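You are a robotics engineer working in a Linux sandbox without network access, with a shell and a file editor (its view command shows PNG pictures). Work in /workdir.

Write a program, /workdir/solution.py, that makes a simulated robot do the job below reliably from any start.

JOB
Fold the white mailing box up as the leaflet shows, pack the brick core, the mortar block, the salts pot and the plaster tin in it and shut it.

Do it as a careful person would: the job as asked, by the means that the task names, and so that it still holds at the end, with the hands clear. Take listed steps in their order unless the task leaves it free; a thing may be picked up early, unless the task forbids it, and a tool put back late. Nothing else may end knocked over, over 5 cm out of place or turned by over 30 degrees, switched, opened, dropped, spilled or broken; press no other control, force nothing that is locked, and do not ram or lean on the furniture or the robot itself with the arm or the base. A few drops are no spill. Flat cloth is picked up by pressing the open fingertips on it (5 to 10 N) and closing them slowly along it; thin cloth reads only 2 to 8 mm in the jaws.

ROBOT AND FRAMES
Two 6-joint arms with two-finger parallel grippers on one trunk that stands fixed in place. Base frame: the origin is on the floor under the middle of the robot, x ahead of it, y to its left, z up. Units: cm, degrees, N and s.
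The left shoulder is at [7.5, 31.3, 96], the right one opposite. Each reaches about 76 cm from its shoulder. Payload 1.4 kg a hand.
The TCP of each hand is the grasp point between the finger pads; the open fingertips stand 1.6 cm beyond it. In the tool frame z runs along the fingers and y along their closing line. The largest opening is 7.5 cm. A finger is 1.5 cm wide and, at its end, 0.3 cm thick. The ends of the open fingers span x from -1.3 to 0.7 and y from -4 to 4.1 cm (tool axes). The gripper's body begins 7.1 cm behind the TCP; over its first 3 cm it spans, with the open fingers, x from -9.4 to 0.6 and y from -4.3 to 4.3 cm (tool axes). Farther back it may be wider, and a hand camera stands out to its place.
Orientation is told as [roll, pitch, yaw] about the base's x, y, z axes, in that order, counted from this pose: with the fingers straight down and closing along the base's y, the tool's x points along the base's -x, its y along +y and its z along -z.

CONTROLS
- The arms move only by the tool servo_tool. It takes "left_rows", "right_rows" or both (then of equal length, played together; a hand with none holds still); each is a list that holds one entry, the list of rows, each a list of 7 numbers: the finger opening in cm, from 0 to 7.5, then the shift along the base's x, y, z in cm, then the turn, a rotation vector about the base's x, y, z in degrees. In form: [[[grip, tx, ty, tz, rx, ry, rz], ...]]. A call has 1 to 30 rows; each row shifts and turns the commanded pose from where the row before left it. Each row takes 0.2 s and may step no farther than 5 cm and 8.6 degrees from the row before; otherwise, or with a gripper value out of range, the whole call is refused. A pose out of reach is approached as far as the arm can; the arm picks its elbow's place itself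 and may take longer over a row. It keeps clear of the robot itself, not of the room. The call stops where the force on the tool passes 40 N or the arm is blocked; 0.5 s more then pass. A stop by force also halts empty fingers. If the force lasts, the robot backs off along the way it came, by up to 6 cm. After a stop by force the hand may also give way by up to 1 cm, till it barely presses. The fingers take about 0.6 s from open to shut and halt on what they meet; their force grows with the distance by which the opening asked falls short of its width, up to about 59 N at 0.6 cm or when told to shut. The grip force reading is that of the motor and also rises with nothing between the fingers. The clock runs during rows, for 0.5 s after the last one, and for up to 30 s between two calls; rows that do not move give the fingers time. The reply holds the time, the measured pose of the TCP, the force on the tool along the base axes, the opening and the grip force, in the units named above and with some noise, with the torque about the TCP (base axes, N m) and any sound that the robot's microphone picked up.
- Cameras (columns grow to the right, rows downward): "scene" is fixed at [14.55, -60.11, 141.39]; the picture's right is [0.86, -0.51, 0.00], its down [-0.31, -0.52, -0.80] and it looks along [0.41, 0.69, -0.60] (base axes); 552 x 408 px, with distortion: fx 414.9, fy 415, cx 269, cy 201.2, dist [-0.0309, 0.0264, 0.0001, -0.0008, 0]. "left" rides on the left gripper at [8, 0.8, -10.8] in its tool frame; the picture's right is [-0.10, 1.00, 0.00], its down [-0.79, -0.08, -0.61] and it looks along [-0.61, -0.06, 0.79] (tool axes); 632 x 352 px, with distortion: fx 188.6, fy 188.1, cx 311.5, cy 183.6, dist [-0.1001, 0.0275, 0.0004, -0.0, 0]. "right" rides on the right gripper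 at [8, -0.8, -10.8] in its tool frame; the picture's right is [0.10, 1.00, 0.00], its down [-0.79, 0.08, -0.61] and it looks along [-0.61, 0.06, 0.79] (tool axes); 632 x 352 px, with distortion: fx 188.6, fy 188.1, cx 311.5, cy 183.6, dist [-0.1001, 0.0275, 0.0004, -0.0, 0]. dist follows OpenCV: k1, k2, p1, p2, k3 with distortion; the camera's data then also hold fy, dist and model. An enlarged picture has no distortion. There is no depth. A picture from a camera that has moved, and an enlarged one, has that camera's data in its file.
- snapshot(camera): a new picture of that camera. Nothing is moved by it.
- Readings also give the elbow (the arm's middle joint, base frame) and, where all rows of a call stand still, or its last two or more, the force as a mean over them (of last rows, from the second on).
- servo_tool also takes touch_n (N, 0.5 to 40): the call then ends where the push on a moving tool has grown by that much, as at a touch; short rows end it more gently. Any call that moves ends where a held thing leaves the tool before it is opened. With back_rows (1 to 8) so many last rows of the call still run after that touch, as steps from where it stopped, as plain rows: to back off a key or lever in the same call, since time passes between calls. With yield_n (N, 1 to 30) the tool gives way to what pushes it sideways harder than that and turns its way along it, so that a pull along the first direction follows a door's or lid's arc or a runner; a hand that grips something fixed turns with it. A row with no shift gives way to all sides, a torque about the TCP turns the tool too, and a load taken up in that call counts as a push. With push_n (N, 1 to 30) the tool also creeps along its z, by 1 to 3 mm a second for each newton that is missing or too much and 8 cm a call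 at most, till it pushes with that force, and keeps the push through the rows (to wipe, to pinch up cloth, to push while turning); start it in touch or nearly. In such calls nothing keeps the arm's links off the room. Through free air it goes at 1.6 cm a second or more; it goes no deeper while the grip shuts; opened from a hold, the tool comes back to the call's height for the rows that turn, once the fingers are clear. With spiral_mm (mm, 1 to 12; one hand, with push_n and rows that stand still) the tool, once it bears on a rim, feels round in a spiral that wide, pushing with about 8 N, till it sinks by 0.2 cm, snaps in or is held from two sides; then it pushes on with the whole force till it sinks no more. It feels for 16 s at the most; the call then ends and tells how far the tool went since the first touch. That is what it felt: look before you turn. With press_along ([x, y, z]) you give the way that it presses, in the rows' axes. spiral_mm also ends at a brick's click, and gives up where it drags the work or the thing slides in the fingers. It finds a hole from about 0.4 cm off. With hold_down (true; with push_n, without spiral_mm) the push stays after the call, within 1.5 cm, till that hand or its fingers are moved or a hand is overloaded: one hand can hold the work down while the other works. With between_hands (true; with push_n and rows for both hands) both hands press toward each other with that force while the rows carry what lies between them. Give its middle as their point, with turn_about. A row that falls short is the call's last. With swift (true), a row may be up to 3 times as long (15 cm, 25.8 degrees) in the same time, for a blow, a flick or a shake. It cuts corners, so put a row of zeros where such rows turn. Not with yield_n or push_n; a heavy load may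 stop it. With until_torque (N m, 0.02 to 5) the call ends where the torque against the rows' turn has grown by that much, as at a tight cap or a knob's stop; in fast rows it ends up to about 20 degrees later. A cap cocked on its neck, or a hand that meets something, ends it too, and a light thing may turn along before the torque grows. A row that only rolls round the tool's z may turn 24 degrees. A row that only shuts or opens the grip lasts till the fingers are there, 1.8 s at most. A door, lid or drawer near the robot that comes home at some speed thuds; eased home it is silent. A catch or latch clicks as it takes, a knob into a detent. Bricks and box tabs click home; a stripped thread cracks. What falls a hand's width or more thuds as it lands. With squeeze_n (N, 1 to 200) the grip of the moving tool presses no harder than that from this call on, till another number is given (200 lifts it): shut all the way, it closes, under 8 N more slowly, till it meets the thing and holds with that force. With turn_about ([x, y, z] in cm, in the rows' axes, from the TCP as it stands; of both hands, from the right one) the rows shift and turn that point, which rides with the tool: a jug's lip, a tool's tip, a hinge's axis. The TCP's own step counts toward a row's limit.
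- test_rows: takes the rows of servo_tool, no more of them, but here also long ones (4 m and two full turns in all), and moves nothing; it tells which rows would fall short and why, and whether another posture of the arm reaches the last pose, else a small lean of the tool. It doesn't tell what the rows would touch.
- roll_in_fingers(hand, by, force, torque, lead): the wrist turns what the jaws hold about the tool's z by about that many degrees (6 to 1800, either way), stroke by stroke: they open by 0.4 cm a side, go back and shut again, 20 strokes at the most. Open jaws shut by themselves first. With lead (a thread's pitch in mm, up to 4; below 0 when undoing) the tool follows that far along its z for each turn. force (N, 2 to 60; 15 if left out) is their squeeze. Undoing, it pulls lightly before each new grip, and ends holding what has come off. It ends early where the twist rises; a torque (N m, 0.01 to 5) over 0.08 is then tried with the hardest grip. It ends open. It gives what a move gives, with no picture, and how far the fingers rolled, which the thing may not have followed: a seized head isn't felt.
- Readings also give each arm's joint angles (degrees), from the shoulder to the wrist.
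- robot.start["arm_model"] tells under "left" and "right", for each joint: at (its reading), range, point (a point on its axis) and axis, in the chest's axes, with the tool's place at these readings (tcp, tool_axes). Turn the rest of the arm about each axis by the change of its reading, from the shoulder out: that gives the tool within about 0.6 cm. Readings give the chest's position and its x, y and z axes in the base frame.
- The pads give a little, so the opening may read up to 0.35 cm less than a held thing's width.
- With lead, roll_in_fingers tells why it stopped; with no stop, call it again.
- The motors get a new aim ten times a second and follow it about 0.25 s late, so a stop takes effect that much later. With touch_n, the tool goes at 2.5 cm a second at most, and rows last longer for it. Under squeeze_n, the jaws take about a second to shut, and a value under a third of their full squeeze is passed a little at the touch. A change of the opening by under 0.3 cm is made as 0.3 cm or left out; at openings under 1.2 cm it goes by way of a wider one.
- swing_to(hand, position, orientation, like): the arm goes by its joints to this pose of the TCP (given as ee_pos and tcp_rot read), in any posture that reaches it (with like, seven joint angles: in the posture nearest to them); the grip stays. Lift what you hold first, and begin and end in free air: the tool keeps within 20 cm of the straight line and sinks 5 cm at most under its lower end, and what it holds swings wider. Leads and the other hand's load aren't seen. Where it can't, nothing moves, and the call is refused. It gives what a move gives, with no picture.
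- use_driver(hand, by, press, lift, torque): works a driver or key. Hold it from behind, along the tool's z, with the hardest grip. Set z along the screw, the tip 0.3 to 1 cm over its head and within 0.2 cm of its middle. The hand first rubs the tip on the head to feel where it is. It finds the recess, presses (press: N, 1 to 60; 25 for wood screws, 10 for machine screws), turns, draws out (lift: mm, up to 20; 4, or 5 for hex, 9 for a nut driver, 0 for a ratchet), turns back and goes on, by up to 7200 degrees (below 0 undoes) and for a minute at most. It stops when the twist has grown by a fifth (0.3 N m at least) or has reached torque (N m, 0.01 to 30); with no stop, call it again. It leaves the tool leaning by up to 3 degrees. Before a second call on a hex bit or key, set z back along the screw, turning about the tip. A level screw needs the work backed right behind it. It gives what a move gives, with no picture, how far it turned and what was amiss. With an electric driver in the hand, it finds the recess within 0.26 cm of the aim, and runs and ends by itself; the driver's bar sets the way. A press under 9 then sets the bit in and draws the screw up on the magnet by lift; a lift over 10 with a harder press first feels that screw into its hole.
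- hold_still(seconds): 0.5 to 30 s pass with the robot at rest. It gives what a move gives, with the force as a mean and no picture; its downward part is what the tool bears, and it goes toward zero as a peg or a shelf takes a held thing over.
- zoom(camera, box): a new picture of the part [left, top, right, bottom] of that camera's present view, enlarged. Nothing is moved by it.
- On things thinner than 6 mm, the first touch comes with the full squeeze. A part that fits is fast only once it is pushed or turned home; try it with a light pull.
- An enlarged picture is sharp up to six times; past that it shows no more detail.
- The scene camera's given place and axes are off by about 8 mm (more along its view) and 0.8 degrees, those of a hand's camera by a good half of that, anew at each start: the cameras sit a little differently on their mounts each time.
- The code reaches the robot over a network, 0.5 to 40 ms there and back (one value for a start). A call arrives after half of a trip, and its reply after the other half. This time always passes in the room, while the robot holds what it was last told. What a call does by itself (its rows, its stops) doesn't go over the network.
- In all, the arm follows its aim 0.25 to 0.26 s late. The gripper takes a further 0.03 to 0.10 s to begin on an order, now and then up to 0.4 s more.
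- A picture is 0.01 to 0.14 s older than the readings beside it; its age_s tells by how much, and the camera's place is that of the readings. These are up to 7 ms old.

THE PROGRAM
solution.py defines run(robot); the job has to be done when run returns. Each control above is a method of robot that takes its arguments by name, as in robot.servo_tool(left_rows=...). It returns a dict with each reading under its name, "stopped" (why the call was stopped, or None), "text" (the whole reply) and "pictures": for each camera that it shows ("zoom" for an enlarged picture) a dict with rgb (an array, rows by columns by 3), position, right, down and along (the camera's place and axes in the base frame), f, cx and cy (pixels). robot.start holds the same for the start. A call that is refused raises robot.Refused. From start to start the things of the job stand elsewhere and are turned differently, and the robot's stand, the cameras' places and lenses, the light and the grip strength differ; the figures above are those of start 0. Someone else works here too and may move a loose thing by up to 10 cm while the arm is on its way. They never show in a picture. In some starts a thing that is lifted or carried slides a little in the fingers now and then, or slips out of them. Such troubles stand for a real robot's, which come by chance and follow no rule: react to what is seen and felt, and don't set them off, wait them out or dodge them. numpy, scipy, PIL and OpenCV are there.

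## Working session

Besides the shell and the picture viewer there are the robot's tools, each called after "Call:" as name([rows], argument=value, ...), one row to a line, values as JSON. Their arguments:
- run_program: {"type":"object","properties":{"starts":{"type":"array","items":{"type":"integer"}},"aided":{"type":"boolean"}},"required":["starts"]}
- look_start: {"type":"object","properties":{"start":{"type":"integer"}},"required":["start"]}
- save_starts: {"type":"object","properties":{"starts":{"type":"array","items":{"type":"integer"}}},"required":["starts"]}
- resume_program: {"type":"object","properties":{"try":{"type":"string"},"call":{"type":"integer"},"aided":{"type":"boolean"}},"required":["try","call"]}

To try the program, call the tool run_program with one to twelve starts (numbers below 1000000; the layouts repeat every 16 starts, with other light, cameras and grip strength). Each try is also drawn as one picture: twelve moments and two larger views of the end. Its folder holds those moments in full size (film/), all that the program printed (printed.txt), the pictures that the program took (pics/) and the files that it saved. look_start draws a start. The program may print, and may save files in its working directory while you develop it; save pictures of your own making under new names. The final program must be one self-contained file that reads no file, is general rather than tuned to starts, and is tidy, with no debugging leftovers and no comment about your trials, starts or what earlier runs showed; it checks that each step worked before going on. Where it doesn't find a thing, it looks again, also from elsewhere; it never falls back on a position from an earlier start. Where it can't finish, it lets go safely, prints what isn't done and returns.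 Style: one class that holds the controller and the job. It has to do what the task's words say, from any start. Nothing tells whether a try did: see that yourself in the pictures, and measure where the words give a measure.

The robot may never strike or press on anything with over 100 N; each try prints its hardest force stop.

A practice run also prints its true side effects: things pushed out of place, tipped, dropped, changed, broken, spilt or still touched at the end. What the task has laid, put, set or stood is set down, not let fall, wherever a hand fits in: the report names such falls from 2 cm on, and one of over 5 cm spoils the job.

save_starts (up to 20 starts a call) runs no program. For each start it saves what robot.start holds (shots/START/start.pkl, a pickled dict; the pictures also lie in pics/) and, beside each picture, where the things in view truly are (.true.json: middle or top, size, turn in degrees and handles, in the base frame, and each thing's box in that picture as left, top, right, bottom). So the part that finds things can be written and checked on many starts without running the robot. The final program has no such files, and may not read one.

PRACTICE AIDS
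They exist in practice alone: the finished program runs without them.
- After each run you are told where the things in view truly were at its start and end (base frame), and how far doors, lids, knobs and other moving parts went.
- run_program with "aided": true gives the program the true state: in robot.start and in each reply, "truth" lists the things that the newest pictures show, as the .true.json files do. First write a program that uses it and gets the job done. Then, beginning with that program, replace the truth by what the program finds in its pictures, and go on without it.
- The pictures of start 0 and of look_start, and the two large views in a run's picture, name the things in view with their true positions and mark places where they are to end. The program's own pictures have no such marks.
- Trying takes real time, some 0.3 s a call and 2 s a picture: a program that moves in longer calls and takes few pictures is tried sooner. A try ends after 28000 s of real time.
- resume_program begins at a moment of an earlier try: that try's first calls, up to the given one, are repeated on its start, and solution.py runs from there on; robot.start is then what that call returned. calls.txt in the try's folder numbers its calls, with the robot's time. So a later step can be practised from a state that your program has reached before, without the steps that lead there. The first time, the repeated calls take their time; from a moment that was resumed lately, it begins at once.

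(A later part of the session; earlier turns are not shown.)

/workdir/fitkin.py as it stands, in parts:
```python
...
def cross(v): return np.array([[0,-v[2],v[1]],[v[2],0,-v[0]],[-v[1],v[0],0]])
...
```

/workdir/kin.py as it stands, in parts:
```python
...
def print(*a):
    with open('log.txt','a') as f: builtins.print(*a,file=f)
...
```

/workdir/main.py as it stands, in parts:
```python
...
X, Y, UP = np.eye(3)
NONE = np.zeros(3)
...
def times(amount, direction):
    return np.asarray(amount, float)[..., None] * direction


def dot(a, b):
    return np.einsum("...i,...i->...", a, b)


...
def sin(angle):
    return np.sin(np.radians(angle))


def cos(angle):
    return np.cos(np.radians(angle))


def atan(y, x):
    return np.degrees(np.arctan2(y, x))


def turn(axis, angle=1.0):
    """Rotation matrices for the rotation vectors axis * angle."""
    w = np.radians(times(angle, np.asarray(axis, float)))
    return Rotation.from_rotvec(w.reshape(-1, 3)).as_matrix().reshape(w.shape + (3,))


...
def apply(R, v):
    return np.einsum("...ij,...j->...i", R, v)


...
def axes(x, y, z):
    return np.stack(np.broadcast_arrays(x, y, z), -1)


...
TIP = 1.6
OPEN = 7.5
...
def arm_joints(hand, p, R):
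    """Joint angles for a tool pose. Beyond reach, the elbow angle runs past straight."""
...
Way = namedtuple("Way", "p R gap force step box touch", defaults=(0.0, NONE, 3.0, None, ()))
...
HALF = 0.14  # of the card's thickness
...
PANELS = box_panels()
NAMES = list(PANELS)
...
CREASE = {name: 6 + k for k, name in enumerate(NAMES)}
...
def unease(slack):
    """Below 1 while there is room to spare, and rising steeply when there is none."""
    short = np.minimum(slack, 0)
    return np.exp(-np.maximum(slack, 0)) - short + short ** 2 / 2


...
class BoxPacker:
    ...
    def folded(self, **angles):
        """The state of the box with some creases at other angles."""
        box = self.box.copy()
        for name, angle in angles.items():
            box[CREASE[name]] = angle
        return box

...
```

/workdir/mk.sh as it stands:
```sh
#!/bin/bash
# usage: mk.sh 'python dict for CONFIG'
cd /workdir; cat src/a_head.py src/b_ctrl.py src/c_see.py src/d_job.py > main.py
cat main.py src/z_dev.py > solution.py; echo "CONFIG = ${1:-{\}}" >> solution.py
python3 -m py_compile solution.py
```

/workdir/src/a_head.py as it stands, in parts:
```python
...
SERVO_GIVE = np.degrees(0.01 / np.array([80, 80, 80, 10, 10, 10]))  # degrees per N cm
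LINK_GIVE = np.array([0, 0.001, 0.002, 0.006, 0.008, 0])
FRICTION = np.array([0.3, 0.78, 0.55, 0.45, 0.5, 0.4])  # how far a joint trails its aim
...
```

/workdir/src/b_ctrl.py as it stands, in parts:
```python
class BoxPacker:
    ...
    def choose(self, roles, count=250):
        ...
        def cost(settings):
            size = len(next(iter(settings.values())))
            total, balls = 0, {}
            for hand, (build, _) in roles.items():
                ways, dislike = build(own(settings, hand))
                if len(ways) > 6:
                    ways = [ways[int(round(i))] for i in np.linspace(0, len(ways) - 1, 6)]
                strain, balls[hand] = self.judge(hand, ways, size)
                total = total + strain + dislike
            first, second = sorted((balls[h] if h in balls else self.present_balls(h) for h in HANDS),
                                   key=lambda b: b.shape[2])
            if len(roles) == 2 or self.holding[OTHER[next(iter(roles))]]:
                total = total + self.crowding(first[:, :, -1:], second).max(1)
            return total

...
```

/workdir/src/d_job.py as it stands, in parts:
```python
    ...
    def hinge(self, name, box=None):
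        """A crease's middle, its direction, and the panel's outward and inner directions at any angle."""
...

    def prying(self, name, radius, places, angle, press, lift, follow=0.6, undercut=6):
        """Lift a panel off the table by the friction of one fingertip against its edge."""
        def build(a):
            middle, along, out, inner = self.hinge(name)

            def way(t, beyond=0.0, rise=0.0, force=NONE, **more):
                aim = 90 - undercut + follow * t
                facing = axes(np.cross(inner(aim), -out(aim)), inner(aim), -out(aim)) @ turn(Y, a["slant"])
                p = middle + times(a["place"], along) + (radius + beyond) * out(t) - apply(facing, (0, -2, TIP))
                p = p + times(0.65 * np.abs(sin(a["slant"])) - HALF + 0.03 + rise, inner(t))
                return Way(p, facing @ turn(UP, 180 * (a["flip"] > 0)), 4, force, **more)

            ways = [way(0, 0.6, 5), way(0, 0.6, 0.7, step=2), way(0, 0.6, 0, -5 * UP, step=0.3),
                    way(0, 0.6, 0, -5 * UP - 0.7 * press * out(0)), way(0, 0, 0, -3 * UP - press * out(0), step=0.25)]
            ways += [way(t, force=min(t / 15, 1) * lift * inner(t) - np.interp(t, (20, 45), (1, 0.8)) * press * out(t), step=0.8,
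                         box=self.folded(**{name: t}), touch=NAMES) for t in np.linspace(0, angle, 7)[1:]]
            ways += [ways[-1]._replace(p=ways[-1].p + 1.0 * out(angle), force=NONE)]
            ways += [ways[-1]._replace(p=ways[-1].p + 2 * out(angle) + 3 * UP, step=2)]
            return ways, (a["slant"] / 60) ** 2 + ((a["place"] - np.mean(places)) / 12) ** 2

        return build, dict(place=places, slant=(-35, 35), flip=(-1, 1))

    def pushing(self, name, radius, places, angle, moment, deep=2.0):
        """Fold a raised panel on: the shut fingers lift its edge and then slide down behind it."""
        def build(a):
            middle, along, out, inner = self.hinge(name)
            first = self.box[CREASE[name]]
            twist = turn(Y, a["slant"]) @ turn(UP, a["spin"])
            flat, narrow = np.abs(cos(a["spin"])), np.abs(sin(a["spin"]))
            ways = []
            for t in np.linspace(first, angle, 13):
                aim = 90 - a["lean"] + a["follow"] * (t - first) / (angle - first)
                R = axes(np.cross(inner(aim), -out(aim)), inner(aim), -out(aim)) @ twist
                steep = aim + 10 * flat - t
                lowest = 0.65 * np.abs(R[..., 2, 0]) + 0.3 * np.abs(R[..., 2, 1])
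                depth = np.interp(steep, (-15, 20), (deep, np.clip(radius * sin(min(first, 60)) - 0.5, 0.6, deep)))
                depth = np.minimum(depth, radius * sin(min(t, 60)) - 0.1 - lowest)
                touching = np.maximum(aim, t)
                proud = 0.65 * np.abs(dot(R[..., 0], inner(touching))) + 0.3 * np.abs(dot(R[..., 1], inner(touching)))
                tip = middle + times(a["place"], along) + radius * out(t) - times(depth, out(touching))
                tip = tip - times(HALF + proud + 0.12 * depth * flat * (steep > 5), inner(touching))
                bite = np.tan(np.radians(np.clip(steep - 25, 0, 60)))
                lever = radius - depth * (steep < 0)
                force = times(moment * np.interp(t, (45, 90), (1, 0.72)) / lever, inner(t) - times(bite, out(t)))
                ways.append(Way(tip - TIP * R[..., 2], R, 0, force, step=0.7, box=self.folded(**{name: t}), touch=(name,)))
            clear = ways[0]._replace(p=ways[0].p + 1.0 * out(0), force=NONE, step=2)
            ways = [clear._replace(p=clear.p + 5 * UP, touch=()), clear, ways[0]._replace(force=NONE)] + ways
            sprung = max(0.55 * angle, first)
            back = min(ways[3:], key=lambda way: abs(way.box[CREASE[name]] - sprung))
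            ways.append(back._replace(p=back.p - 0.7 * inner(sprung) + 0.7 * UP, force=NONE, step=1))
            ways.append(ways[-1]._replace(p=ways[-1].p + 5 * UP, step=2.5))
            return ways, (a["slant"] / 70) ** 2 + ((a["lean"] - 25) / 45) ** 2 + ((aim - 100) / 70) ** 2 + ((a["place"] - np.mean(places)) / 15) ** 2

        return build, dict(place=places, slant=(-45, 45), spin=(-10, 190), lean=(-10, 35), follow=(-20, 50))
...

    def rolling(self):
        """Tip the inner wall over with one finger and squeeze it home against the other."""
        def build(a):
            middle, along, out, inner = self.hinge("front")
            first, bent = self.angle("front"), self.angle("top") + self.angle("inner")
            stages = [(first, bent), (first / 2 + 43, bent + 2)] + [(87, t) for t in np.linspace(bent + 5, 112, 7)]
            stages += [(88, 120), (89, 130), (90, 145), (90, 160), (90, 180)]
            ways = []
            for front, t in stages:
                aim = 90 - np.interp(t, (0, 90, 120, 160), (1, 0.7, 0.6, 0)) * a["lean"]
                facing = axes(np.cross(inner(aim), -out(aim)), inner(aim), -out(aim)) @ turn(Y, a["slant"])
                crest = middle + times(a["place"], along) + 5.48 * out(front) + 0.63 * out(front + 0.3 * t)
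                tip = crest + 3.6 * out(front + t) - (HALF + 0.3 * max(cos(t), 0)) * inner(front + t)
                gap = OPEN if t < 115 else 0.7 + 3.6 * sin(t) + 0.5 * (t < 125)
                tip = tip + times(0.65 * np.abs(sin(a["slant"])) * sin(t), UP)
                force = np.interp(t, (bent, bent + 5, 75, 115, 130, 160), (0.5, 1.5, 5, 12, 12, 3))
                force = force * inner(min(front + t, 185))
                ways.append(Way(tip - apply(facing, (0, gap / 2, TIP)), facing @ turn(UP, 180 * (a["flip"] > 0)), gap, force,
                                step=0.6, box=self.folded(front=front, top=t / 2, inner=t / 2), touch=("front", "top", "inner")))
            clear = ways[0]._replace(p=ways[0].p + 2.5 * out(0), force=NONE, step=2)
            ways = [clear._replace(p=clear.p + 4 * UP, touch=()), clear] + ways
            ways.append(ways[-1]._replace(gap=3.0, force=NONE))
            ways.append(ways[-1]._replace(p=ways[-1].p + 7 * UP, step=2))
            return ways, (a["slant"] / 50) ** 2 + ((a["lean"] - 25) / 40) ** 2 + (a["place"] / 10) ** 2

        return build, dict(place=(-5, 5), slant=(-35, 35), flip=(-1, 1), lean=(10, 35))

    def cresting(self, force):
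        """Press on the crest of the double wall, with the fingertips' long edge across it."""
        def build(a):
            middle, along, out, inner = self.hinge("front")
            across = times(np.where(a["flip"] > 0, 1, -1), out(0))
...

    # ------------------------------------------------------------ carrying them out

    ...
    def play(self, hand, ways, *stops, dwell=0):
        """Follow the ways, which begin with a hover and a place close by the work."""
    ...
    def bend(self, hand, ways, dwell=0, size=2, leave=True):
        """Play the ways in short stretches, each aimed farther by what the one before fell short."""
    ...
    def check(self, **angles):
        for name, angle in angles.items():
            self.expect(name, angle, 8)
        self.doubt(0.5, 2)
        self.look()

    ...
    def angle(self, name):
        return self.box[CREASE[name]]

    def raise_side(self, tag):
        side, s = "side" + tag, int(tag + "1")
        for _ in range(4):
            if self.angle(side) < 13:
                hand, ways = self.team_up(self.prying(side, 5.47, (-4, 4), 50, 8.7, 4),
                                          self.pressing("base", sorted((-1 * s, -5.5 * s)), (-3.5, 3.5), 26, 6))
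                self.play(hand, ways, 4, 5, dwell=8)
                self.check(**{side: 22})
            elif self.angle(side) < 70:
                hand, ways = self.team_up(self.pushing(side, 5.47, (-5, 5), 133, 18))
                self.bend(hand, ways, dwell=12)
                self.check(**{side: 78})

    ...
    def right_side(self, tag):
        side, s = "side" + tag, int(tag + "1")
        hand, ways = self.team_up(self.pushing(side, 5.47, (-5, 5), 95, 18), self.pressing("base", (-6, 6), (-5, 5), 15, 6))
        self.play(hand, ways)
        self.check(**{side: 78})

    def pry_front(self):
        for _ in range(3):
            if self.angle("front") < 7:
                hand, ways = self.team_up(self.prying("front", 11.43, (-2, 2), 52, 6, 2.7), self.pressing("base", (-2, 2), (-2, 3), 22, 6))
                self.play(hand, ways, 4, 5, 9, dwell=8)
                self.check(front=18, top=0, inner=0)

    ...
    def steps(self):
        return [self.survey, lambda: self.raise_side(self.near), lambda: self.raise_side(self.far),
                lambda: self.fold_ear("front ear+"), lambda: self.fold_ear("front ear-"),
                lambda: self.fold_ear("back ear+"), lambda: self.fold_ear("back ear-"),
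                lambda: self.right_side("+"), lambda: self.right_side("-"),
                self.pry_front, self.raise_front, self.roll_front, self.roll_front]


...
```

```bash
cd /workdir && python3 - <<'E'
s=open('/workdir/src/d_job.py').read()
a=s.index("    def prying("); b=s.index("    def pushing(")
s=s[:a]+'''    def prying(self, name, spans, places, angle, press, lift, follow=0.6, undercut=6):
        """Lift a panel off the table by the friction of one fingertip against its edge.

        The spans lead from the crease to that edge; the creases between them give a little.
        """
        def build(a):
            middle, along, out, inner = self.hinge(name)

            def way(t, beyond=0.0, rise=0.0, lifting=0.0, pressing=0.0, **more):
                slopes = t + min(0.6 * t, 12) * np.arange(len(spans))
                last = slopes[-1]
                aim = 90 - undercut + follow * last
                facing = axes(np.cross(inner(aim), -out(aim)), inner(aim), -out(aim)) @ turn(Y, a["slant"])
                p = middle + times(a["place"], along) + spans @ out(slopes) + beyond * out(last)
                p = p + times(0.65 * np.abs(sin(a["slant"])) - HALF + 0.03 + rise, inner(last))
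                chord = atan(spans @ sin(slopes), spans @ cos(slopes))
                return Way(p - apply(facing, (0, -2, TIP)), facing @ turn(UP, 180 * (a["flip"] > 0)), 4,
                           lifting * inner(chord) - pressing * out(chord), **more)

            ways = [way(0, 0.6, 5), way(0, 0.6, 0.7, step=2), way(0, 0.6, 0, -5, step=0.3),
                    way(0, 0.6, 0, -5, 0.7 * press), way(0, 0, 0, -3, press, step=0.25)]
            ways += [way(t, 0, 0, min(t / 15, 1) * lift, np.interp(t, (20, 45), (1, 0.8)) * press, step=0.8,
                         box=self.folded(**{name: t}), touch=NAMES) for t in np.linspace(0, angle, 7)[1:]]
            ways += [ways[-1]._replace(p=ways[-1].p + 1.0 * out(angle), force=NONE)]
            ways += [ways[-1]._replace(p=ways[-1].p + 2 * out(angle) + 3 * UP, step=2)]
            return ways, (a["slant"] / 60) ** 2 + ((a["place"] - np.mean(places)) / 12) ** 2

        return build, dict(place=places, slant=(-35, 35), flip=(-1, 1))

'''+s[b:]
s=s.replace('''            for t in np.linspace(first, angle, 13):
                aim = 90 - a["lean"]''','''            for t in np.linspace(first, angle, 3 + int((angle - first) / 10)):
                aim = 90 - a["lean"]''')
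s=s.replace('''force = times(moment * np.interp(t, (45, 90), (1, 0.72)) / lever, inner(t) - times(bite, out(t)))''',
'''force = times(moment * np.interp(t, (45, 90, 135, 150), (1, 0.72, 0.72, 2.6)) / lever, inner(t) - times(bite, out(t)))''')
s=s.replace("self.prying(side, 5.47, (-4, 4), 50, 8.7, 4)","self.prying(side, [5.47], (-4, 4), 50, 8.7, 4)")
s=s.replace("self.pushing(side, 5.47, (-5, 5), 133, 18))\n                self.bend(hand, ways, dwell=12)\n                self.check(**{side: 78})",
"self.pushing(side, 5.47, (-5, 5), 152, 18))\n                self.bend(hand, ways, dwell=12)\n                self.check(**{side: 89, 'front ear' + tag: -22, 'back ear' + tag: -22})")
s=s.replace('''self.prying("front", 11.43, (-2, 2), 52, 6, 2.7)''','''self.prying("front", [5.48, 0.63, 5.32], (-2, 2), 33, 6, 2.5, 0.7)''')
s=s.replace("self.play(hand, ways, 4, 5, 9, dwell=8)\n                self.check(front=18, top=0, inner=0)","self.play(hand, ways, 4, 5, 9, dwell=8)\n                self.check(front=13, top=0, inner=0)")
s=s.replace("        self.play(hand, ways)\n        self.check(**{side: 78})","        self.play(hand, ways)\n        self.check(**{side: 88})")
a=s.index("    def rolling(self):"); b=s.index("    # ------------------------------------------------------------ carrying them out")
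s=s[:a]+'''    def rolling(self):
        """Tip the inner wall over with one finger and squeeze it home against the other."""
        def build(a):
            middle, along, out, inner = self.hinge("front")
            first, bent = self.angle("front"), self.angle("top") + self.angle("inner")
            stages = [(first, bent, 0.5), (first / 2 + 43, bent + 2, 1)]
            stages += [stage for stage in ((92, 8, 2), (94, 25, 3.3), (94, 45, 3.5), (93, 65, 3.5), (91, 80, 4), (86, 88, 4),
                                           (86, 100, 4.5), (87, 112, 5.5), (88, 122, 7), (89, 132, 8), (90, 145, 8), (90, 160, 6),
                                           (90, 180, 4)) if stage[1] > bent + 4]
            ways = []
            for front, t, force in stages:
                top = min(0.8 * t, 85)
                aim = 90 - np.interp(t, (0, 90, 120, 160), (1, 0.7, 0.6, 0)) * a["lean"]
                facing = axes(np.cross(inner(aim), -out(aim)), inner(aim), -out(aim)) @ turn(Y, a["slant"])
                crest = middle + times(a["place"], along) + 5.48 * out(front) + 0.63 * out(front + top)
                tip = crest + 3.8 * out(front + t) - (HALF + 0.3 * max(cos(t), 0)) * inner(front + t)
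                gap = OPEN if t < 115 else 0.9 + 3.8 * sin(t) + np.interp(t, (120, 160), (1.0, 0))
                tip = tip + times(0.65 * np.abs(sin(a["slant"])) * sin(t), UP)
                ways.append(Way(tip - apply(facing, (0, gap / 2, TIP)), facing @ turn(UP, 180 * (a["flip"] > 0)), gap,
                                force * inner(min(front + t + 10 * (t > 85), 195)), step=0.6,
                                box=self.folded(front=front, top=top, inner=t - top), touch=("front", "top", "inner")))
            clear = ways[0]._replace(p=ways[0].p + 2.5 * out(0), force=NONE, step=2)
            ways = [clear._replace(p=clear.p + 4 * UP, touch=()), clear] + ways
            ways.append(ways[-1]._replace(gap=0))
            ways.append(ways[-1]._replace(gap=3.0, force=NONE))
            ways.append(ways[-1]._replace(p=ways[-1].p + 7 * UP, step=2))
            return ways, (a["slant"] / 50) ** 2 + ((a["lean"] - 25) / 40) ** 2 + (a["place"] / 10) ** 2

        return build, dict(place=(-5, 5), slant=(-35, 35), flip=(-1, 1), lean=(10, 35))

'''+s[b:]
s=s.replace("self.roll_front, self.roll_front]","self.roll_front]")
open('/workdir/src/d_job.py','w').write(s)
E
./mk.sh "{'resume':'017_start12/state1','until':11,'cheat':True,'verbose':0}"; ls runs/017_start12
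```

```text
calls.txt
film
film.png
fit038.pkl
fit051.pkl
log.txt
pics
printed.txt
solution.py
state1.pkl
state2.pkl
```

Call:
resume_program(try="017_start12", call=31, aided=true)

```text
start 12: the program ran to its end; ended at 175 s after 81 calls; force stops 0; side effects: lab box is still touched; picture: runs/038_start12/film.png
truly, at the start (base frame, cm): white mailing box middle [44.7, -0.7, 74.1], turned 23.0 degrees; brick core middle [41.2, 47.7, 75.4], turned -167.0 degrees; white mailing box inside top [44.7, -0.5, 74.3], turned 23.0 degrees; mortar block middle [61.8, 45.7, 75.4], turned 29.0 degrees; salts pot middle [58.8, -26.2, 75.5], turned 160.0 degrees; plaster tin middle [33.2, -27.1, 75.3], turned -158.0 degrees; white mailing box left side middle [32.8, -5.7, 74.1], turned to 0.0 degrees (shut 90.0, open 0.0); white mailing box left front ear middle [36.8, -15.1, 74.1], turned to -0.0 degrees (shut 90.0, open 0.0); white mailing box left back ear middle [28.9, 3.8, 74.1], turned to 0.0 degrees (shut 90.0, open 0.0); white mailing box front wall middle [48.8, -10.3, 74.1], turned to -0.0 degrees (shut 90.0, open 0.0); white mailing box wall top middle [50.0, -13.1, 74.1], turned to -0.0 degrees (shut 90.0, open 0.0); white mailing box left lid wing middle [25.9, 13.8, 74.1], turned to 0.0 degrees (shut 90.0, open 0.0); white mailing box lid middle [36.9, 18.1, 74.1], turned to 0.0 degrees (shut 90.0, open 0.0); white mailing box inner wall middle [51.1, -15.9, 74.1], turned to -0.0 degrees (shut 90.0, open 0.0); white mailing box lid flap middle [33.2, 26.8, 74.1], turned to 0.0 degrees (shut 90.0, open 0.0); white mailing box back wall middle [40.7, 9.0, 74.1], turned to -0.0 degrees (shut 90.0, open 0.0)
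truly, at the end (base frame, cm): white mailing box middle [43.4, -1.2, 74.1], turned 29.0 degrees; brick core middle [41.2, 47.7, 75.4], turned -167.0 degrees; white mailing box inside top [43.4, -1.0, 74.3], turned 29.0 degrees; mortar block middle [61.8, 45.7, 75.4], turned 29.0 degrees; plaster tin middle [33.2, -27.1, 75.3], turned -158.0 degrees; white mailing box front wall middle [48.4, -10.3, 74.2], turned to 0.0 degrees (shut 90.0, open 0.0); white mailing box right back ear middle [48.2, 13.1, 76.7], turned to -1.1 degrees (shut 90.0, open 0.0); white mailing box left side middle [34.7, -6.0, 76.9], turned to 93.1 degrees (shut 90.0, open 0.0); white mailing box right side middle [53.1, 4.1, 76.8], turned to 71.5 degrees (shut 90.0, open 0.0); white mailing box wall top middle [49.9, -13.0, 74.2], turned to 0.0 degrees (shut 90.0, open 0.0); white mailing box left front ear middle [37.9, -15.3, 77.0], turned to -33.5 degrees (shut 90.0, open 0.0); white mailing box inner wall middle [51.4, -15.7, 74.2], turned to 0.0 degrees (shut 90.0, open 0.0); white mailing box back wall middle [38.4, 8.0, 74.2], turned to 0.0 degrees (shut 90.0, open 0.0); white mailing box right front ear middle [58.1, -4.9, 76.7], turned to -1.1 degrees (shut 90.0, open 0.0); white mailing box left back ear middle [28.5, 1.7, 77.0], turned to -36.1 degrees (shut 90.0, open 0.0); white mailing box right lid wing middle [43.9, 22.6, 74.2], turned to 0.0 degrees (shut 90.0, open 0.0)
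truly, parts that move: white mailing box left side turns from 90 (shut) to 0 (open) degrees: 0 at the start, 0 to 156.8 on the way, 93.1 at the end; white mailing box left front ear turns from 90 (shut) to 0 (open) degrees: -0 at the start, -60.6 to -0 on the way, -33.5 at the end; white mailing box left back ear turns from 90 (shut) to 0 (open) degrees: 0 at the start, -65.1 to 0 on the way, -36.1 at the end; white mailing box front wall turns from 90 (shut) to 0 (open) degrees: -0 at the start, -0 to -0 on the way, 0 at the end; white mailing box wall top turns from 90 (shut) to 0 (open) degrees: -0 at the start, -0 to -0 on the way, 0 at the end; white mailing box left lid wing turns from 90 (shut) to 0 (open) degrees: 0 at the start, 0 to 0 on the way, 0 at the end; white mailing box lid turns from 90 (shut) to 0 (open) degrees: 0 at the start, 0 to 0 on the way, -0 at the end; white mailing box inner wall turns from 90 (shut) to 0 (open) degrees: -0 at the start, -0 to -0 on the way, 0 at the end
```

```bash
cd /workdir && cat runs/038_start12/log.txt
```

```text
== 1 <lambda> call 31
  plan right 1.6
 c34 l z-0.8 -0.2 0.0 0.3 F 0.2 0.1 -27.4 g 6.1 | at=44.7,-0.7,23/0
 c44 r z0.5 0.5 -0.7 -0.1 F 5.8 1.3 -4.6 g 4.02 | at=44.8,-0.6,23/0
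 c45 r z0.5 -0.3 -0.6 -0.2 F 8.9 1.3 -3.1 g 4.05 | 
 c46 r z3.0 -0.5 -0.6 -0.5 F 7.9 0.7 -1.4 g 4.05 | s-=42
 c47 held -0.2 -0.8 -0.5 at=44.9,-0.6,23/0
 c48 r | s-=21
  plan right 0.3
 c68 held 0.8 0.3 0.3 be-=-65 fe-=-61 s-=157
 c69 rest be-=-36 fe-=-34 s-=93
== 2 <lambda> call 72
  plan left 1.7
 c77 r z-0.6 -0.1 -0.3 0.5 F -1.8 -0.2 -28.1 g 6.02 | 
 c81 look 375/420 45.1 -0.2 23.5  | OFF be-=-33(-36)
 c86 l z0.3 -0.0 -0.0 0.3 F -6.1 -0.0 -4.5 g 4.16 | 
 c87 l z0.5 0.2 -0.1 0.4 F -8.9 0.2 -3.3 g 4.19 | 
 c88 l z3.3 0.4 -0.0 0.3 F -7.9 -0.3 -3.3 g 4.0 | s+=47
 c89 held 0.4 0.1 0.4 
 c90 l | s+=24
  plan left 0.8
   ## stopped stopped in row 4 (left hand): the arm was blocked; the commanded pose is now the measured one
end
    try: return super().send(aims, **k)
                ~~~~~~~~~~~~^^^^^^^^^^^
  File "solution.py", line 412, in send
    raise Setback("the arm stopped: " + why)
<run_path>.Setback: the arm stopped: stopped in row 4 (left hand): the arm was blocked; the commanded pose is now the measured one

== end call 112 be-=-36 fe-=-34 s-=93 be+=-1 fe+=-1 s+=72 at=43.4,-1.2,29/0
```

```bash
cd /workdir && python3 sec.py 038_start12 v -4 20 -1 15 101 104 106 107 108 109 110 112; tail -14 runs/038_start12/calls.txt | cut -c1-330
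```

```text
99 159.2 s servo_tool
100 160.2 s servo_tool
101 161.1 s servo_tool
102 162.0 s servo_tool
103 163.3 s servo_tool
104 164.8 s servo_tool
105 166.1 s servo_tool
106 167.5 s servo_tool
107 168.8 s servo_tool
108 169.8 s servo_tool
109 170.9 s servo_tool
110 172.8 s servo_tool
111 174.1 s servo_tool
112 174.8 s swing_to
```

View /tmp/sec.png

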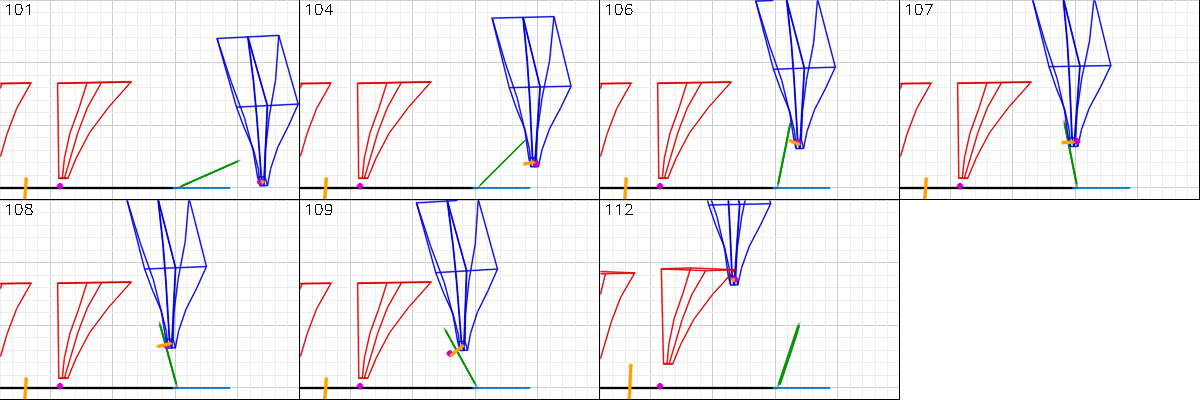

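```bash
cd /workdir && python3 - <<'E'
s=open('/workdir/src/d_job.py').read()
s=s.replace('''            for t in np.linspace(first, angle, 3 + int((angle - first) / 10)):
                aim''','''            plain = min(angle, 135)
            for t in [*np.linspace(first, plain, 3 + int((plain - first) / 10)), *np.arange(angle, plain, -4)[::-1]]:
                aim''')
s=s.replace('''(1, 0.72, 0.72, 2.6)) / lever, inner(t) - times(bite, out(t)))''','''(1, 0.72, 0.72, 2.4)) / lever,
                              inner(t) - times(bite - np.interp(t, (110, 135, 152), (0, 0.55, 0.35)), out(t)))''')
s=s.replace("(-5, 5), 152, 18))","(-5, 5), 151, 18))")
open('/workdir/src/d_job.py','w').write(s)
s=open('/workdir/src/a_head.py').read()
s=s.replace("LINK_GIVE = np.array([0, 0.001, 0.002, 0.006, 0.008, 0])","LINK_GIVE = np.array([0, 0.0007, 0.0014, 0.004, 0.0055, 0])")
open('/workdir/src/a_head.py','w').write(s)
E
python3 - <<'E'
import numpy as np
t=135; out=np.array([np.cos(np.radians(t)),np.sin(np.radians(t))]); inner=np.array([-np.sin(np.radians(t)),np.cos(np.radians(t))])
print(inner+0.55*out, inner-0.55*out)
E
```

```text
[-1.09601551 -0.31819805] [-0.31819805 -1.09601551]
```

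```bash
cd /workdir && sed -i 's/times(bite - np.interp(t, (110/times(bite + np.interp(t, (110/' src/d_job.py && ./mk.sh "{'resume':'038_start12/state2','until':12,'cheat':True,'verbose':0}"
```

```text
(no output)
```

Call:
resume_program(try="038_start12", call=72, aided=true)

```text
start 12: the program ran to its end; ended at 177 s after 43 calls; force stops 0; side effects: lab box is still touched; picture: runs/039_start12/film.png
truly, at the start (base frame, cm): white mailing box middle [44.7, -0.7, 74.1], turned 23.0 degrees; brick core middle [41.2, 47.7, 75.4], turned -167.0 degrees; white mailing box inside top [44.7, -0.5, 74.3], turned 23.0 degrees; mortar block middle [61.8, 45.7, 75.4], turned 29.0 degrees; salts pot middle [58.8, -26.2, 75.5], turned 160.0 degrees; plaster tin middle [33.2, -27.1, 75.3], turned -158.0 degrees; white mailing box left side middle [32.8, -5.7, 74.1], turned to 0.0 degrees (shut 90.0, open 0.0); white mailing box left front ear middle [36.8, -15.1, 74.1], turned to -0.0 degrees (shut 90.0, open 0.0); white mailing box left back ear middle [28.9, 3.8, 74.1], turned to 0.0 degrees (shut 90.0, open 0.0); white mailing box front wall middle [48.8, -10.3, 74.1], turned to -0.0 degrees (shut 90.0, open 0.0); white mailing box wall top middle [50.0, -13.1, 74.1], turned to -0.0 degrees (shut 90.0, open 0.0); white mailing box left lid wing middle [25.9, 13.8, 74.1], turned to 0.0 degrees (shut 90.0, open 0.0); white mailing box lid middle [36.9, 18.1, 74.1], turned to 0.0 degrees (shut 90.0, open 0.0); white mailing box inner wall middle [51.1, -15.9, 74.1], turned to -0.0 degrees (shut 90.0, open 0.0); white mailing box lid flap middle [33.2, 26.8, 74.1], turned to 0.0 degrees (shut 90.0, open 0.0); white mailing box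 back wall middle [40.7, 9.0, 74.1], turned to -0.0 degrees (shut 90.0, open 0.0)
truly, at the end (base frame, cm): white mailing box middle [44.1, -0.9, 74.1], turned 26.0 degrees; brick core middle [41.2, 47.7, 75.4], turned -167.0 degrees; white mailing box inside top [44.1, -0.7, 74.3], turned 26.0 degrees; mortar block middle [61.8, 45.7, 75.4], turned 29.0 degrees; salts pot middle [58.8, -26.2, 75.5], turned 160.0 degrees; plaster tin middle [33.2, -27.1, 75.3], turned -158.0 degrees; white mailing box front wall middle [48.6, -10.3, 74.2], turned to 0.0 degrees (shut 90.0, open 0.0); white mailing box left side middle [35.1, -5.2, 76.9], turned to 93.2 degrees (shut 90.0, open 0.0); white mailing box right back ear middle [49.6, 13.1, 76.8], turned to -0.7 degrees (shut 90.0, open 0.0); white mailing box right side middle [54.0, 3.9, 76.8], turned to 73.8 degrees (shut 90.0, open 0.0); white mailing box wall top middle [50.0, -13.0, 74.2], turned to 0.0 degrees (shut 90.0, open 0.0); white mailing box left front ear middle [37.9, -14.7, 77.0], turned to -33.5 degrees (shut 90.0, open 0.0); white mailing box inner wall middle [51.3, -15.8, 74.2], turned to 0.0 degrees (shut 90.0, open 0.0); white mailing box back wall middle [39.6, 8.6, 74.1], turned to 0.0 degrees (shut 90.0, open 0.0); white mailing box right front ear middle [58.4, -5.4, 76.8], turned to -0.7 degrees (shut 90.0, open 0.0); white mailing box left back ear middle [29.4, 2.8, 77.0], turned to -36.1 degrees (shut 90.0, open 0.0)
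truly, parts that move: white mailing box left side turns from 90 (shut) to 0 (open) degrees: 0 at the start, 0 to 156.8 on the way, 93.2 at the end; white mailing box left front ear turns from 90 (shut) to 0 (open) degrees: -0 at the start, -60.6 to -0 on the way, -33.5 at the end; white mailing box left back ear turns from 90 (shut) to 0 (open) degrees: 0 at the start, -65.1 to 0 on the way, -36.1 at the end; white mailing box front wall turns from 90 (shut) to 0 (open) degrees: -0 at the start, -0 to -0 on the way, 0 at the end; white mailing box wall top turns from 90 (shut) to 0 (open) degrees: -0 at the start, -0 to -0 on the way, 0 at the end; white mailing box left lid wing turns from 90 (shut) to 0 (open) degrees: 0 at the start, 0 to 0 on the way, 0 at the end; white mailing box lid turns from 90 (shut) to 0 (open) degrees: 0 at the start, 0 to 0 on the way, -0 at the end; white mailing box inner wall turns from 90 (shut) to 0 (open) degrees: -0 at the start, -0 to -0 on the way, 0 at the end
```

```bash
cd /workdir && grep -v "g 6\.\|g 5\.[89]" runs/039_start12/log.txt
```

```text
== 2 <lambda> call 72
 c73 l | be-=-36 fe-=-34 s-=93 at=44.9,-0.6,23/0
  plan left 1.4
 c81 look 389/426 45.1 -0.2 23.4  | OFF be-=-33(-36)
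 c86 l z0.3 -0.3 -0.0 0.2 F -5.8 0.2 -4.9 g 4.16 | 
 c87 l z0.5 -0.1 -0.1 0.3 F -8.6 0.4 -3.5 g 4.19 | 
 c88 l z3.4 0.2 -0.1 0.2 F -7.3 -0.4 -3.6 g 3.97 | s+=48
 c89 held 0.2 0.0 0.2 
 c90 l | s+=25
  plan left 0.8
   ## stopped stopped in row 1 (left hand): the arm was blocked; the commanded pose is now the measured one
end
    try: return super().send(aims, **k)
                ~~~~~~~~~~~~^^^^^^^^^^^
  File "solution.py", line 412, in send
    raise Setback("the arm stopped: " + why)
<run_path>.Setback: the arm stopped: stopped in row 1 (left hand): the arm was blocked; the commanded pose is now the measured one

== end call 115 be-=-36 fe-=-34 s-=93 be+=-1 fe+=-1 s+=74 at=44.1,-0.9,26/0
```

```bash
cd /workdir && cat > recs.py <<'E'
import sys,pickle,numpy as np
import main as M
np.set_printoptions(precision=1,suppress=True,linewidth=200)
run,h,a,b=sys.argv[1],sys.argv[2],int(sys.argv[3]),int(sys.argv[4]); names=sys.argv[5:]
with open(f'runs/{run}/rec.pkl','rb') as f:
    try:
        while 1:
            r=pickle.load(f)
            if a<=r['call']<=b:
                p,R,g,F,wp,wR,wg=r['hands'][h]; box=r['box']; R0=M.turn(M.UP,box[5]); t=r['truth']['white mailing box']
                print(r['call'],'tip',(p+1.6*R[:,2]-box[:3])@R0,'aim',(wp+1.6*wR[:,2]-box[:3])@R0,'z',R[:,2]@R0*10,'F',F@R0,'g',g,'q',M.arm_joints(h,p,R).round(0).astype(int),[round(box[M.CREASE[n]]) for n in names],t['centre'][:2],t['yaw'],t['tilt'])
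    except EOFError: pass
E
python3 recs.py 039_start12 left 103 115 side+
```

```text
103 tip [15.2  3.2  1.1] aim [15.8  3.2  0.5] z [-0.6 -5.3 -8.5] F [-3.3 -1.2 -1.2] g 0.0 q [-17  64  57  39 -26  50] [33] [44.9, -0.6] 23.0 0
104 tip [14.5  3.2  2. ] aim [14.9  3.2  1.8] z [-0.6 -5.3 -8.4] F [-2.5 -1.  -0.9] g 0.0 q [-18  62  59  39 -26  50] [45] [44.9, -0.6] 23.0 0
105 tip [13.7  3.2  2.6] aim [13.9  3.2  2.8] z [-0.7 -5.3 -8.4] F [-2.3 -0.4 -0.2] g 0.0 q [-18  60  62  38 -26  49] [56] [44.9, -0.6] 23.0 0
106 tip [12.   3.2  3.4] aim [12.3  3.2  3.6] z [-0.7 -5.3 -8.4] F [-2.5  0.6  1.2] g 0.0 q [-19  56  68  36 -26  48] [76] [44.9, -0.6] 23.0 0
107 tip [10.6  3.2  3.6] aim [10.7  3.2  3.7] z [-0.7 -5.3 -8.4] F [-2.3  0.2 -0.2] g 0.0 q [-20  53  73  34 -26  47] [90] [44.9, -0.6] 23.0 0
108 tip [9.8 3.1 3.7] aim [9.5 3.2 3.5] z [-0.7 -5.4 -8.4] F [-3.7  0.1 -1.7] g 0.0 q [-21  51  76  32 -26  46] [101] [44.9, -0.6] 23.0 0
109 tip [9.5 3.  3.4] aim [8.4 3.2 3. ] z [-0.6 -5.5 -8.4] F [-3.1 -0.1 -4. ] g 0.0 q [-21  51  78  28 -25  45] [108] [44.9, -0.6] 23.0 0
110 tip [9.3 3.1 2.6] aim [7.1 3.3 2.5] z [-0.1 -5.4 -8.4] F [-4.5  1.2 -3.9] g 0.0 q [-22  49  83  23 -23  45] [117] [44.9, -0.6] 23.0 0
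111 tip [8.8 3.  2.4] aim [6.  3.4 2.3] z [ 0.  -5.5 -8.4] F [-5.4  1.4 -7.9] g 0.0 q [-23  48  86  20 -22  44] [136] [44.9, -0.6] 23.0 0
112 tip [8.7 2.9 2.4] aim [5.3 3.5 2.1] z [ 0.3 -5.5 -8.4] F [-6.2  1.7 -8.5] g 0.0 q [-24  47  88  18 -20  44] [137] [44.9, -0.6] 23.0 0
115 tip [7.5 5.6 8.6] aim [7.5 5.6 8.7] z [ 0.3 -5.3 -8.4] F [-0.1  0.2  0.3] g 0.0 q [-23  36  92  27 -20  45] [74] [44.1, -0.9] 26.0 0
```

```bash
cd /workdir && python3 - <<'E'
s=open('/workdir/src/d_job.py').read()
s=s.replace('''                ways.append(Way(tip - TIP * R[..., 2], R, 0, force, step=0.7, box=self.folded(**{name: t}), touch=(name,)))
''','''                riding = {n: -3 * max(t - 136, 0) for n in NAMES if "ear" in n and PANELS[n].parent == name and t > 135}
                ways.append(Way(tip - TIP * R[..., 2], R, 0, force, step=0.7, box=self.folded(**{name: t}, **riding),
                                touch=(name,)))
''')
s=s.replace('''            return ways, (a["slant"] / 70) ** 2 + ((a["lean"] - 25) / 45) ** 2 + ((aim - 100) / 70) ** 2 + ((a["place"] - np.mean(places)) / 15) ** 2
''','''            heel = dot(apply(R, (-0.7, 0, -0.7)), inner(angle))
            return ways, ((a["slant"] / 70) ** 2 + ((a["lean"] - 25) / 45) ** 2 + ((aim - 100) / 70) ** 2
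                          + ((a["place"] - np.mean(places)) / 15) ** 2 + (angle > 120) * unease(-8 * (heel + 0.35)))
''')
open('/workdir/src/d_job.py','w').write(s)
s=open('/workdir/src/b_ctrl.py').read()
s=s.replace("ways = [ways[int(round(i))] for i in np.linspace(0, len(ways) - 1, 6)]","ways = [ways[int(round(i))] for i in np.linspace(0, len(ways) - 3, 5)] + ways[-1:]")
open('/workdir/src/b_ctrl.py','w').write(s)
E
./mk.sh "{'resume':'038_start12/state2','until':12,'cheat':True,'verbose':0}"
```

```text
(no output)
```

Call:
resume_program(try="038_start12", call=72, aided=true)

```text
start 12: the program ran to its end; ended at 170 s after 36 calls; force stops 0; side effects: lab box is still touched; picture: runs/040_start12/film.png
truly, at the start (base frame, cm): white mailing box middle [44.7, -0.7, 74.1], turned 23.0 degrees; brick core middle [41.2, 47.7, 75.4], turned -167.0 degrees; white mailing box inside top [44.7, -0.5, 74.3], turned 23.0 degrees; mortar block middle [61.8, 45.7, 75.4], turned 29.0 degrees; salts pot middle [58.8, -26.2, 75.5], turned 160.0 degrees; plaster tin middle [33.2, -27.1, 75.3], turned -158.0 degrees; white mailing box left side middle [32.8, -5.7, 74.1], turned to 0.0 degrees (shut 90.0, open 0.0); white mailing box left front ear middle [36.8, -15.1, 74.1], turned to -0.0 degrees (shut 90.0, open 0.0); white mailing box left back ear middle [28.9, 3.8, 74.1], turned to 0.0 degrees (shut 90.0, open 0.0); white mailing box front wall middle [48.8, -10.3, 74.1], turned to -0.0 degrees (shut 90.0, open 0.0); white mailing box wall top middle [50.0, -13.1, 74.1], turned to -0.0 degrees (shut 90.0, open 0.0); white mailing box left lid wing middle [25.9, 13.8, 74.1], turned to 0.0 degrees (shut 90.0, open 0.0); white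 mailing box lid middle [36.9, 18.1, 74.1], turned to 0.0 degrees (shut 90.0, open 0.0); white mailing box inner wall middle [51.1, -15.9, 74.1], turned to -0.0 degrees (shut 90.0, open 0.0); white mailing box lid flap middle [33.2, 26.8, 74.1], turned to 0.0 degrees (shut 90.0, open 0.0); white mailing box back wall middle [40.7, 9.0, 74.1], turned to -0.0 degrees (shut 90.0, open 0.0)
truly, at the end (base frame, cm): white mailing box middle [43.8, -0.8, 74.1], turned 26.0 degrees; brick core middle [41.2, 47.7, 75.4], turned -167.0 degrees; white mailing box inside top [43.7, -0.7, 74.3], turned 26.0 degrees; mortar block middle [61.8, 45.7, 75.4], turned 29.0 degrees; salts pot middle [58.8, -26.2, 75.5], turned 160.0 degrees; plaster tin middle [33.2, -27.1, 75.3], turned -158.0 degrees; white mailing box front wall middle [48.5, -10.2, 74.2], turned to 0.0 degrees (shut 90.0, open 0.0); white mailing box left side middle [34.9, -5.3, 76.9], turned to 93.1 degrees (shut 90.0, open 0.0); white mailing box right back ear middle [49.1, 13.2, 76.8], turned to -0.7 degrees (shut 90.0, open 0.0); white mailing box right side middle [53.6, 4.0, 76.8], turned to 73.7 degrees (shut 90.0, open 0.0); white mailing box wall top middle [49.8, -12.9, 74.2], turned to -0.0 degrees (shut 90.0, open 0.0); white mailing box left front ear middle [37.8, -14.7, 77.0], turned to -33.5 degrees (shut 90.0, open 0.0); white mailing box inner wall middle [51.2, -15.6, 74.2], turned to 0.0 degrees (shut 90.0, open 0.0); white mailing box back wall middle [39.2, 8.5, 74.2], turned to 0.0 degrees (shut 90.0, open 0.0); white mailing box right front ear middle [58.2, -5.1, 76.8], turned to -0.7 degrees (shut 90.0, open 0.0); white mailing box left back ear middle [29.0, 2.6, 77.0], turned to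 -36.1 degrees (shut 90.0, open 0.0)
truly, parts that move: white mailing box left side turns from 90 (shut) to 0 (open) degrees: 0 at the start, 0 to 93.4 on the way, 93.1 at the end; white mailing box left front ear turns from 90 (shut) to 0 (open) degrees: -0 at the start, -33.5 to -0 on the way, -33.5 at the end; white mailing box left back ear turns from 90 (shut) to 0 (open) degrees: 0 at the start, -36.2 to 0 on the way, -36.1 at the end; white mailing box front wall turns from 90 (shut) to 0 (open) degrees: -0 at the start, -0 to -0 on the way, 0 at the end; white mailing box wall top turns from 90 (shut) to 0 (open) degrees: -0 at the start, -0 to -0 on the way, -0 at the end; white mailing box left lid wing turns from 90 (shut) to 0 (open) degrees: 0 at the start, 0 to 0 on the way, 0 at the end; white mailing box lid turns from 90 (shut) to 0 (open) degrees: 0 at the start, 0 to 0 on the way, -0 at the end; white mailing box inner wall turns from 90 (shut) to 0 (open) degrees: -0 at the start, -0 to -0 on the way, 0 at the end
```

```bash
cd /workdir && grep -v "g 6\.\|g 5\.[89]" runs/040_start12/log.txt
```

```text
== 2 <lambda> call 72
 c73 l | be-=-36 fe-=-34 s-=93 at=44.9,-0.6,23/0
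  plan left 1.2
 c83 l z0.3 -0.4 0.1 0.2 F -5.6 -0.2 -4.8 g 4.02 | 
 c84 l z0.4 -0.0 -0.0 0.2 F -8.7 0.2 -3.2 g 4.05 | 
 c85 l z3.5 0.1 0.0 0.3 F -7.2 -0.5 -3.9 g 4.05 | s+=49
 c86 held 0.1 0.1 0.3 
 c87 l | s+=25
 c90 look 390/420 45.2 -0.1 23.6  | OFF be-=-33(-36)
  plan left 0.8
   ## stopped stopped in row 1 (left hand): the arm was blocked; the commanded pose is now the measured one
end
    try: return super().send(aims, **k)
                ~~~~~~~~~~~~^^^^^^^^^^^
  File "solution.py", line 412, in send
    raise Setback("the arm stopped: " + why)
<run_path>.Setback: the arm stopped: stopped in row 1 (left hand): the arm was blocked; the commanded pose is now the measured one

== end call 108 be-=-36 fe-=-34 s-=93 be+=-1 fe+=-1 s+=74 at=43.8,-0.8,26/0
```

```bash
cd /workdir && python3 recs.py 040_start12 left 98 108 side+ 'back ear+' 'front ear+'; python3 recs.py 038_start12 right 60 68 side- 'back ear-'; python3 sec.py 040_start12 v -4 20 -1 15 102 103 104 105
```

```text
98 tip [13.7  3.2  2.7] aim [13.8  3.3  2.8] z [-0.7 -5.7 -8.2] F [-2.7  0.2  0.6] g 0.0 q [-17  58  66  35 -28  49] [56, 0, 0] [44.9, -0.6] 23.0 0
99 tip [12.2  3.2  3.5] aim [12.2  3.3  3.5] z [-0.8 -5.7 -8.2] F [-2.5  0.1  0.2] g 0.0 q [-18  55  70  33 -28  48] [74, 0, 0] [44.9, -0.6] 23.0 0
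100 tip [10.5  3.2  3.7] aim [10.5  3.3  3.7] z [-0.9 -5.7 -8.2] F [-2.2 -0.2 -0.8] g 0.0 q [-19  52  75  31 -28  46] [91, 0, 0] [44.9, -0.6] 23.0 0
101 tip [9.8 3.1 3.7] aim [9.4 3.3 3.4] z [-0.9 -5.8 -8.1] F [-3.7  0.2 -2. ] g 0.0 q [-20  51  78  29 -29  45] [100, 0, 0] [44.9, -0.6] 23.0 0
102 tip [9.7 3.1 3.3] aim [8.3 3.4 3. ] z [-0.7 -5.8 -8.1] F [-3.4 -0.  -3.7] g 0.0 q [-20  50  80  26 -28  45] [105, 0, 0] [44.9, -0.6] 23.0 0
103 tip [9.3 3.2 2.6] aim [7.  3.4 2.5] z [-0.4 -5.8 -8.1] F [-4.2  0.7 -5.1] g 0.0 q [-21  49  84  22 -26  44] [119, 0, 0] [44.9, -0.6] 23.0 0
104 tip [8.8 3.  2.4] aim [5.9 3.4 2.3] z [-0.2 -5.8 -8.1] F [-5.2  1.2 -8.7] g 0.0 q [-22  48  87  18 -25  44] [136, -2, -2] [44.9, -0.6] 23.0 0
105 tip [8.8 3.  2.4] aim [5.2 3.5 2.1] z [ 0.  -5.8 -8.1] F [ -5.6   1.  -10. ] g 0.0 q [-22  47  88  17 -24  43] [137, -4, -4] [44.9, -0.6] 23.0 0
108 tip [7.5 5.8 8.4] aim [7.5 5.8 8.5] z [ 0.  -5.6 -8.3] F [-0.1  0.3  0.5] g 0.0 q [-21  36  93  25 -23  44] [74, -1, -1] [43.8, -0.8] 26.0 0
60 tip [-13.8  -1.6   2.8] aim [-13.1  -1.4   2.9] z [ 3.6  1.6 -9.2] F [ 4.2  1.3 -1.6] g 0.0 q [ 29  20 139  -1   7  89] [54, 0] [44.9, -0.6] 23.0 0
61 tip [-11.1  -1.5   3.8] aim [-11.5  -1.3   3.5] z [ 3.8  1.7 -9.1] F [ 2.7  0.8 -1.8] g 0.0 q [ 29  22 133   2   7  89] [83, 0] [44.9, -0.6] 23.0 0
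62 tip [-10.3  -1.5   3.6] aim [-10.7  -1.3   3.4] z [ 3.6  1.6 -9.2] F [ 3.   0.2 -0.7] g 0.0 q [ 29  24 130   4   7  89] [94, 0] [44.9, -0.6] 23.0 0
63 tip [-9.2 -1.4  3.5] aim [-9.7 -1.3  3.4] z [ 3.4  1.6 -9.3] F [ 3.   0.1 -1.5] g 0.0 q [ 29  26 126   7   7  88] [110, 0] [44.9, -0.6] 23.0 0
64 tip [-8.3 -1.5  3.1] aim [-8.8 -1.4  3. ] z [ 3.3  1.6 -9.3] F [ 2.  -0.2 -1.4] g 0.0 q [ 29  29 122   9   7  88] [124, 0] [44.9, -0.6] 23.0 0
65 tip [-7.4 -1.5  2.6] aim [-8.  -1.4  2.3] z [ 3.2  1.6 -9.3] F [ 4.6 -0.1 -7.3] g 0.0 q [ 29  31 120  10   8  88] [139, -7] [44.9, -0.6] 23.0 0
66 tip [-7.1 -1.4  2.5] aim [-7.6 -1.4  1.7] z [ 3.   1.6 -9.4] F [  6.9   0.6 -14.5] g 0.0 q [ 29  32 117  12   8  88] [145, -21] [44.9, -0.6] 23.0 0
67 tip [-6.9 -1.4  2.3] aim [-7.6 -1.4  1.4] z [ 3.1  1.6 -9.4] F [  7.1   0.7 -14.6] g 0.0 q [ 28  33 117  11   8  88] [148, -31] [44.9, -0.6] 23.0 0
```

View /tmp/sec.png

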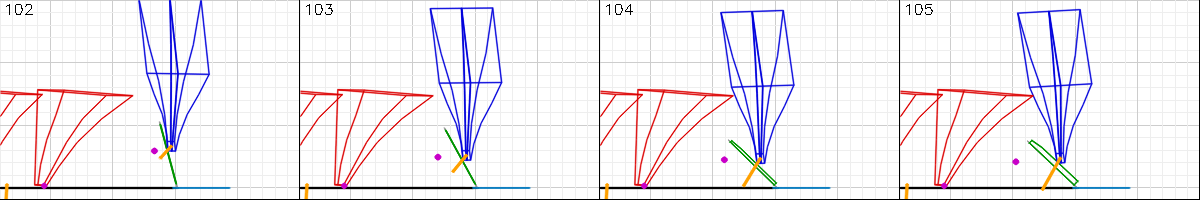

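```bash
cd /workdir && python3 recs.py 040_start12 right 104 108 side+; python3 recs.py 034_start12 left 360 365 top; grep -n "blocked" -r runs/040_start12/printed.txt | head -3
```

```text
104 tip [-3.5 -3.6  0.3] aim [-3.1 -3.6  0.2] z [ -0.3   0.3 -10. ] F [ -1.5  -0.5 -26.6] g 6.08 q [28 58 69 55  2 62] [136] [44.9, -0.6] 23.0 0
105 tip [-3.5 -3.6  0.3] aim [-3.1 -3.6  0.2] z [ -0.3   0.3 -10. ] F [ -1.5  -0.5 -26.6] g 6.08 q [28 58 69 55  2 62] [137] [44.9, -0.6] 23.0 0
108 tip [-3.3 -3.4  1.2] aim [-3.1 -3.6  0.2] z [ -0.3   0.5 -10. ] F [ -1.3  -0.2 -29.8] g 6.13 q [28 58 68 56  3 62] [74] [43.8, -0.8] 26.0 0
360 tip [-0.4  4.8  0.6] aim [-0.6  5.   0.2] z [ -0.5  -0.3 -10. ] F [  0.6  -0.8 -20.9] g 6.05 q [-28  55  74  51  -4 -75] [31] [45.1, -0.6] 23.0 0
361 tip [-0.4  4.8  0.6] aim [-0.6  5.   0.2] z [ -0.5  -0.3 -10. ] F [  0.6  -0.8 -21. ] g 6.05 q [-28  55  74  51  -4 -75] [31] [45.1, -0.6] 23.0 0
363 tip [-0.3  4.5  1.1] aim [-0.6  5.   0.2] z [ -0.6  -0.5 -10. ] F [  0.5  -1.1 -23. ] g 6.08 q [-28  55  74  51  -4 -75] [35] [45.3, -1.3] 24.0 0
363 tip [-0.3  4.5  1.1] aim [-0.6  5.   0.2] z [ -0.6  -0.5 -10. ] F [  0.5  -1.1 -23. ] g 6.08 q [-28  55  74  51  -4 -75] [35] [45.3, -1.3] 24.0 0
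364 tip [-0.6  4.3  1.2] aim [-0.6  5.   0.2] z [ -0.7  -0.5 -10. ] F [  0.9  -0.9 -22.8] g 6.08 q [-28  55  74  51  -5 -75] [31] [44.9, -2.1] 24.0 0
365 tip [-0.8  4.2  1.3] aim [-0.6  5.   0.2] z [ -0.8  -0.6 -10. ] F [  1.1  -0.8 -22.9] g 6.08 q [-28  55  74  51  -5 -75] [32] [44.5, -2.4] 23.0 1
```

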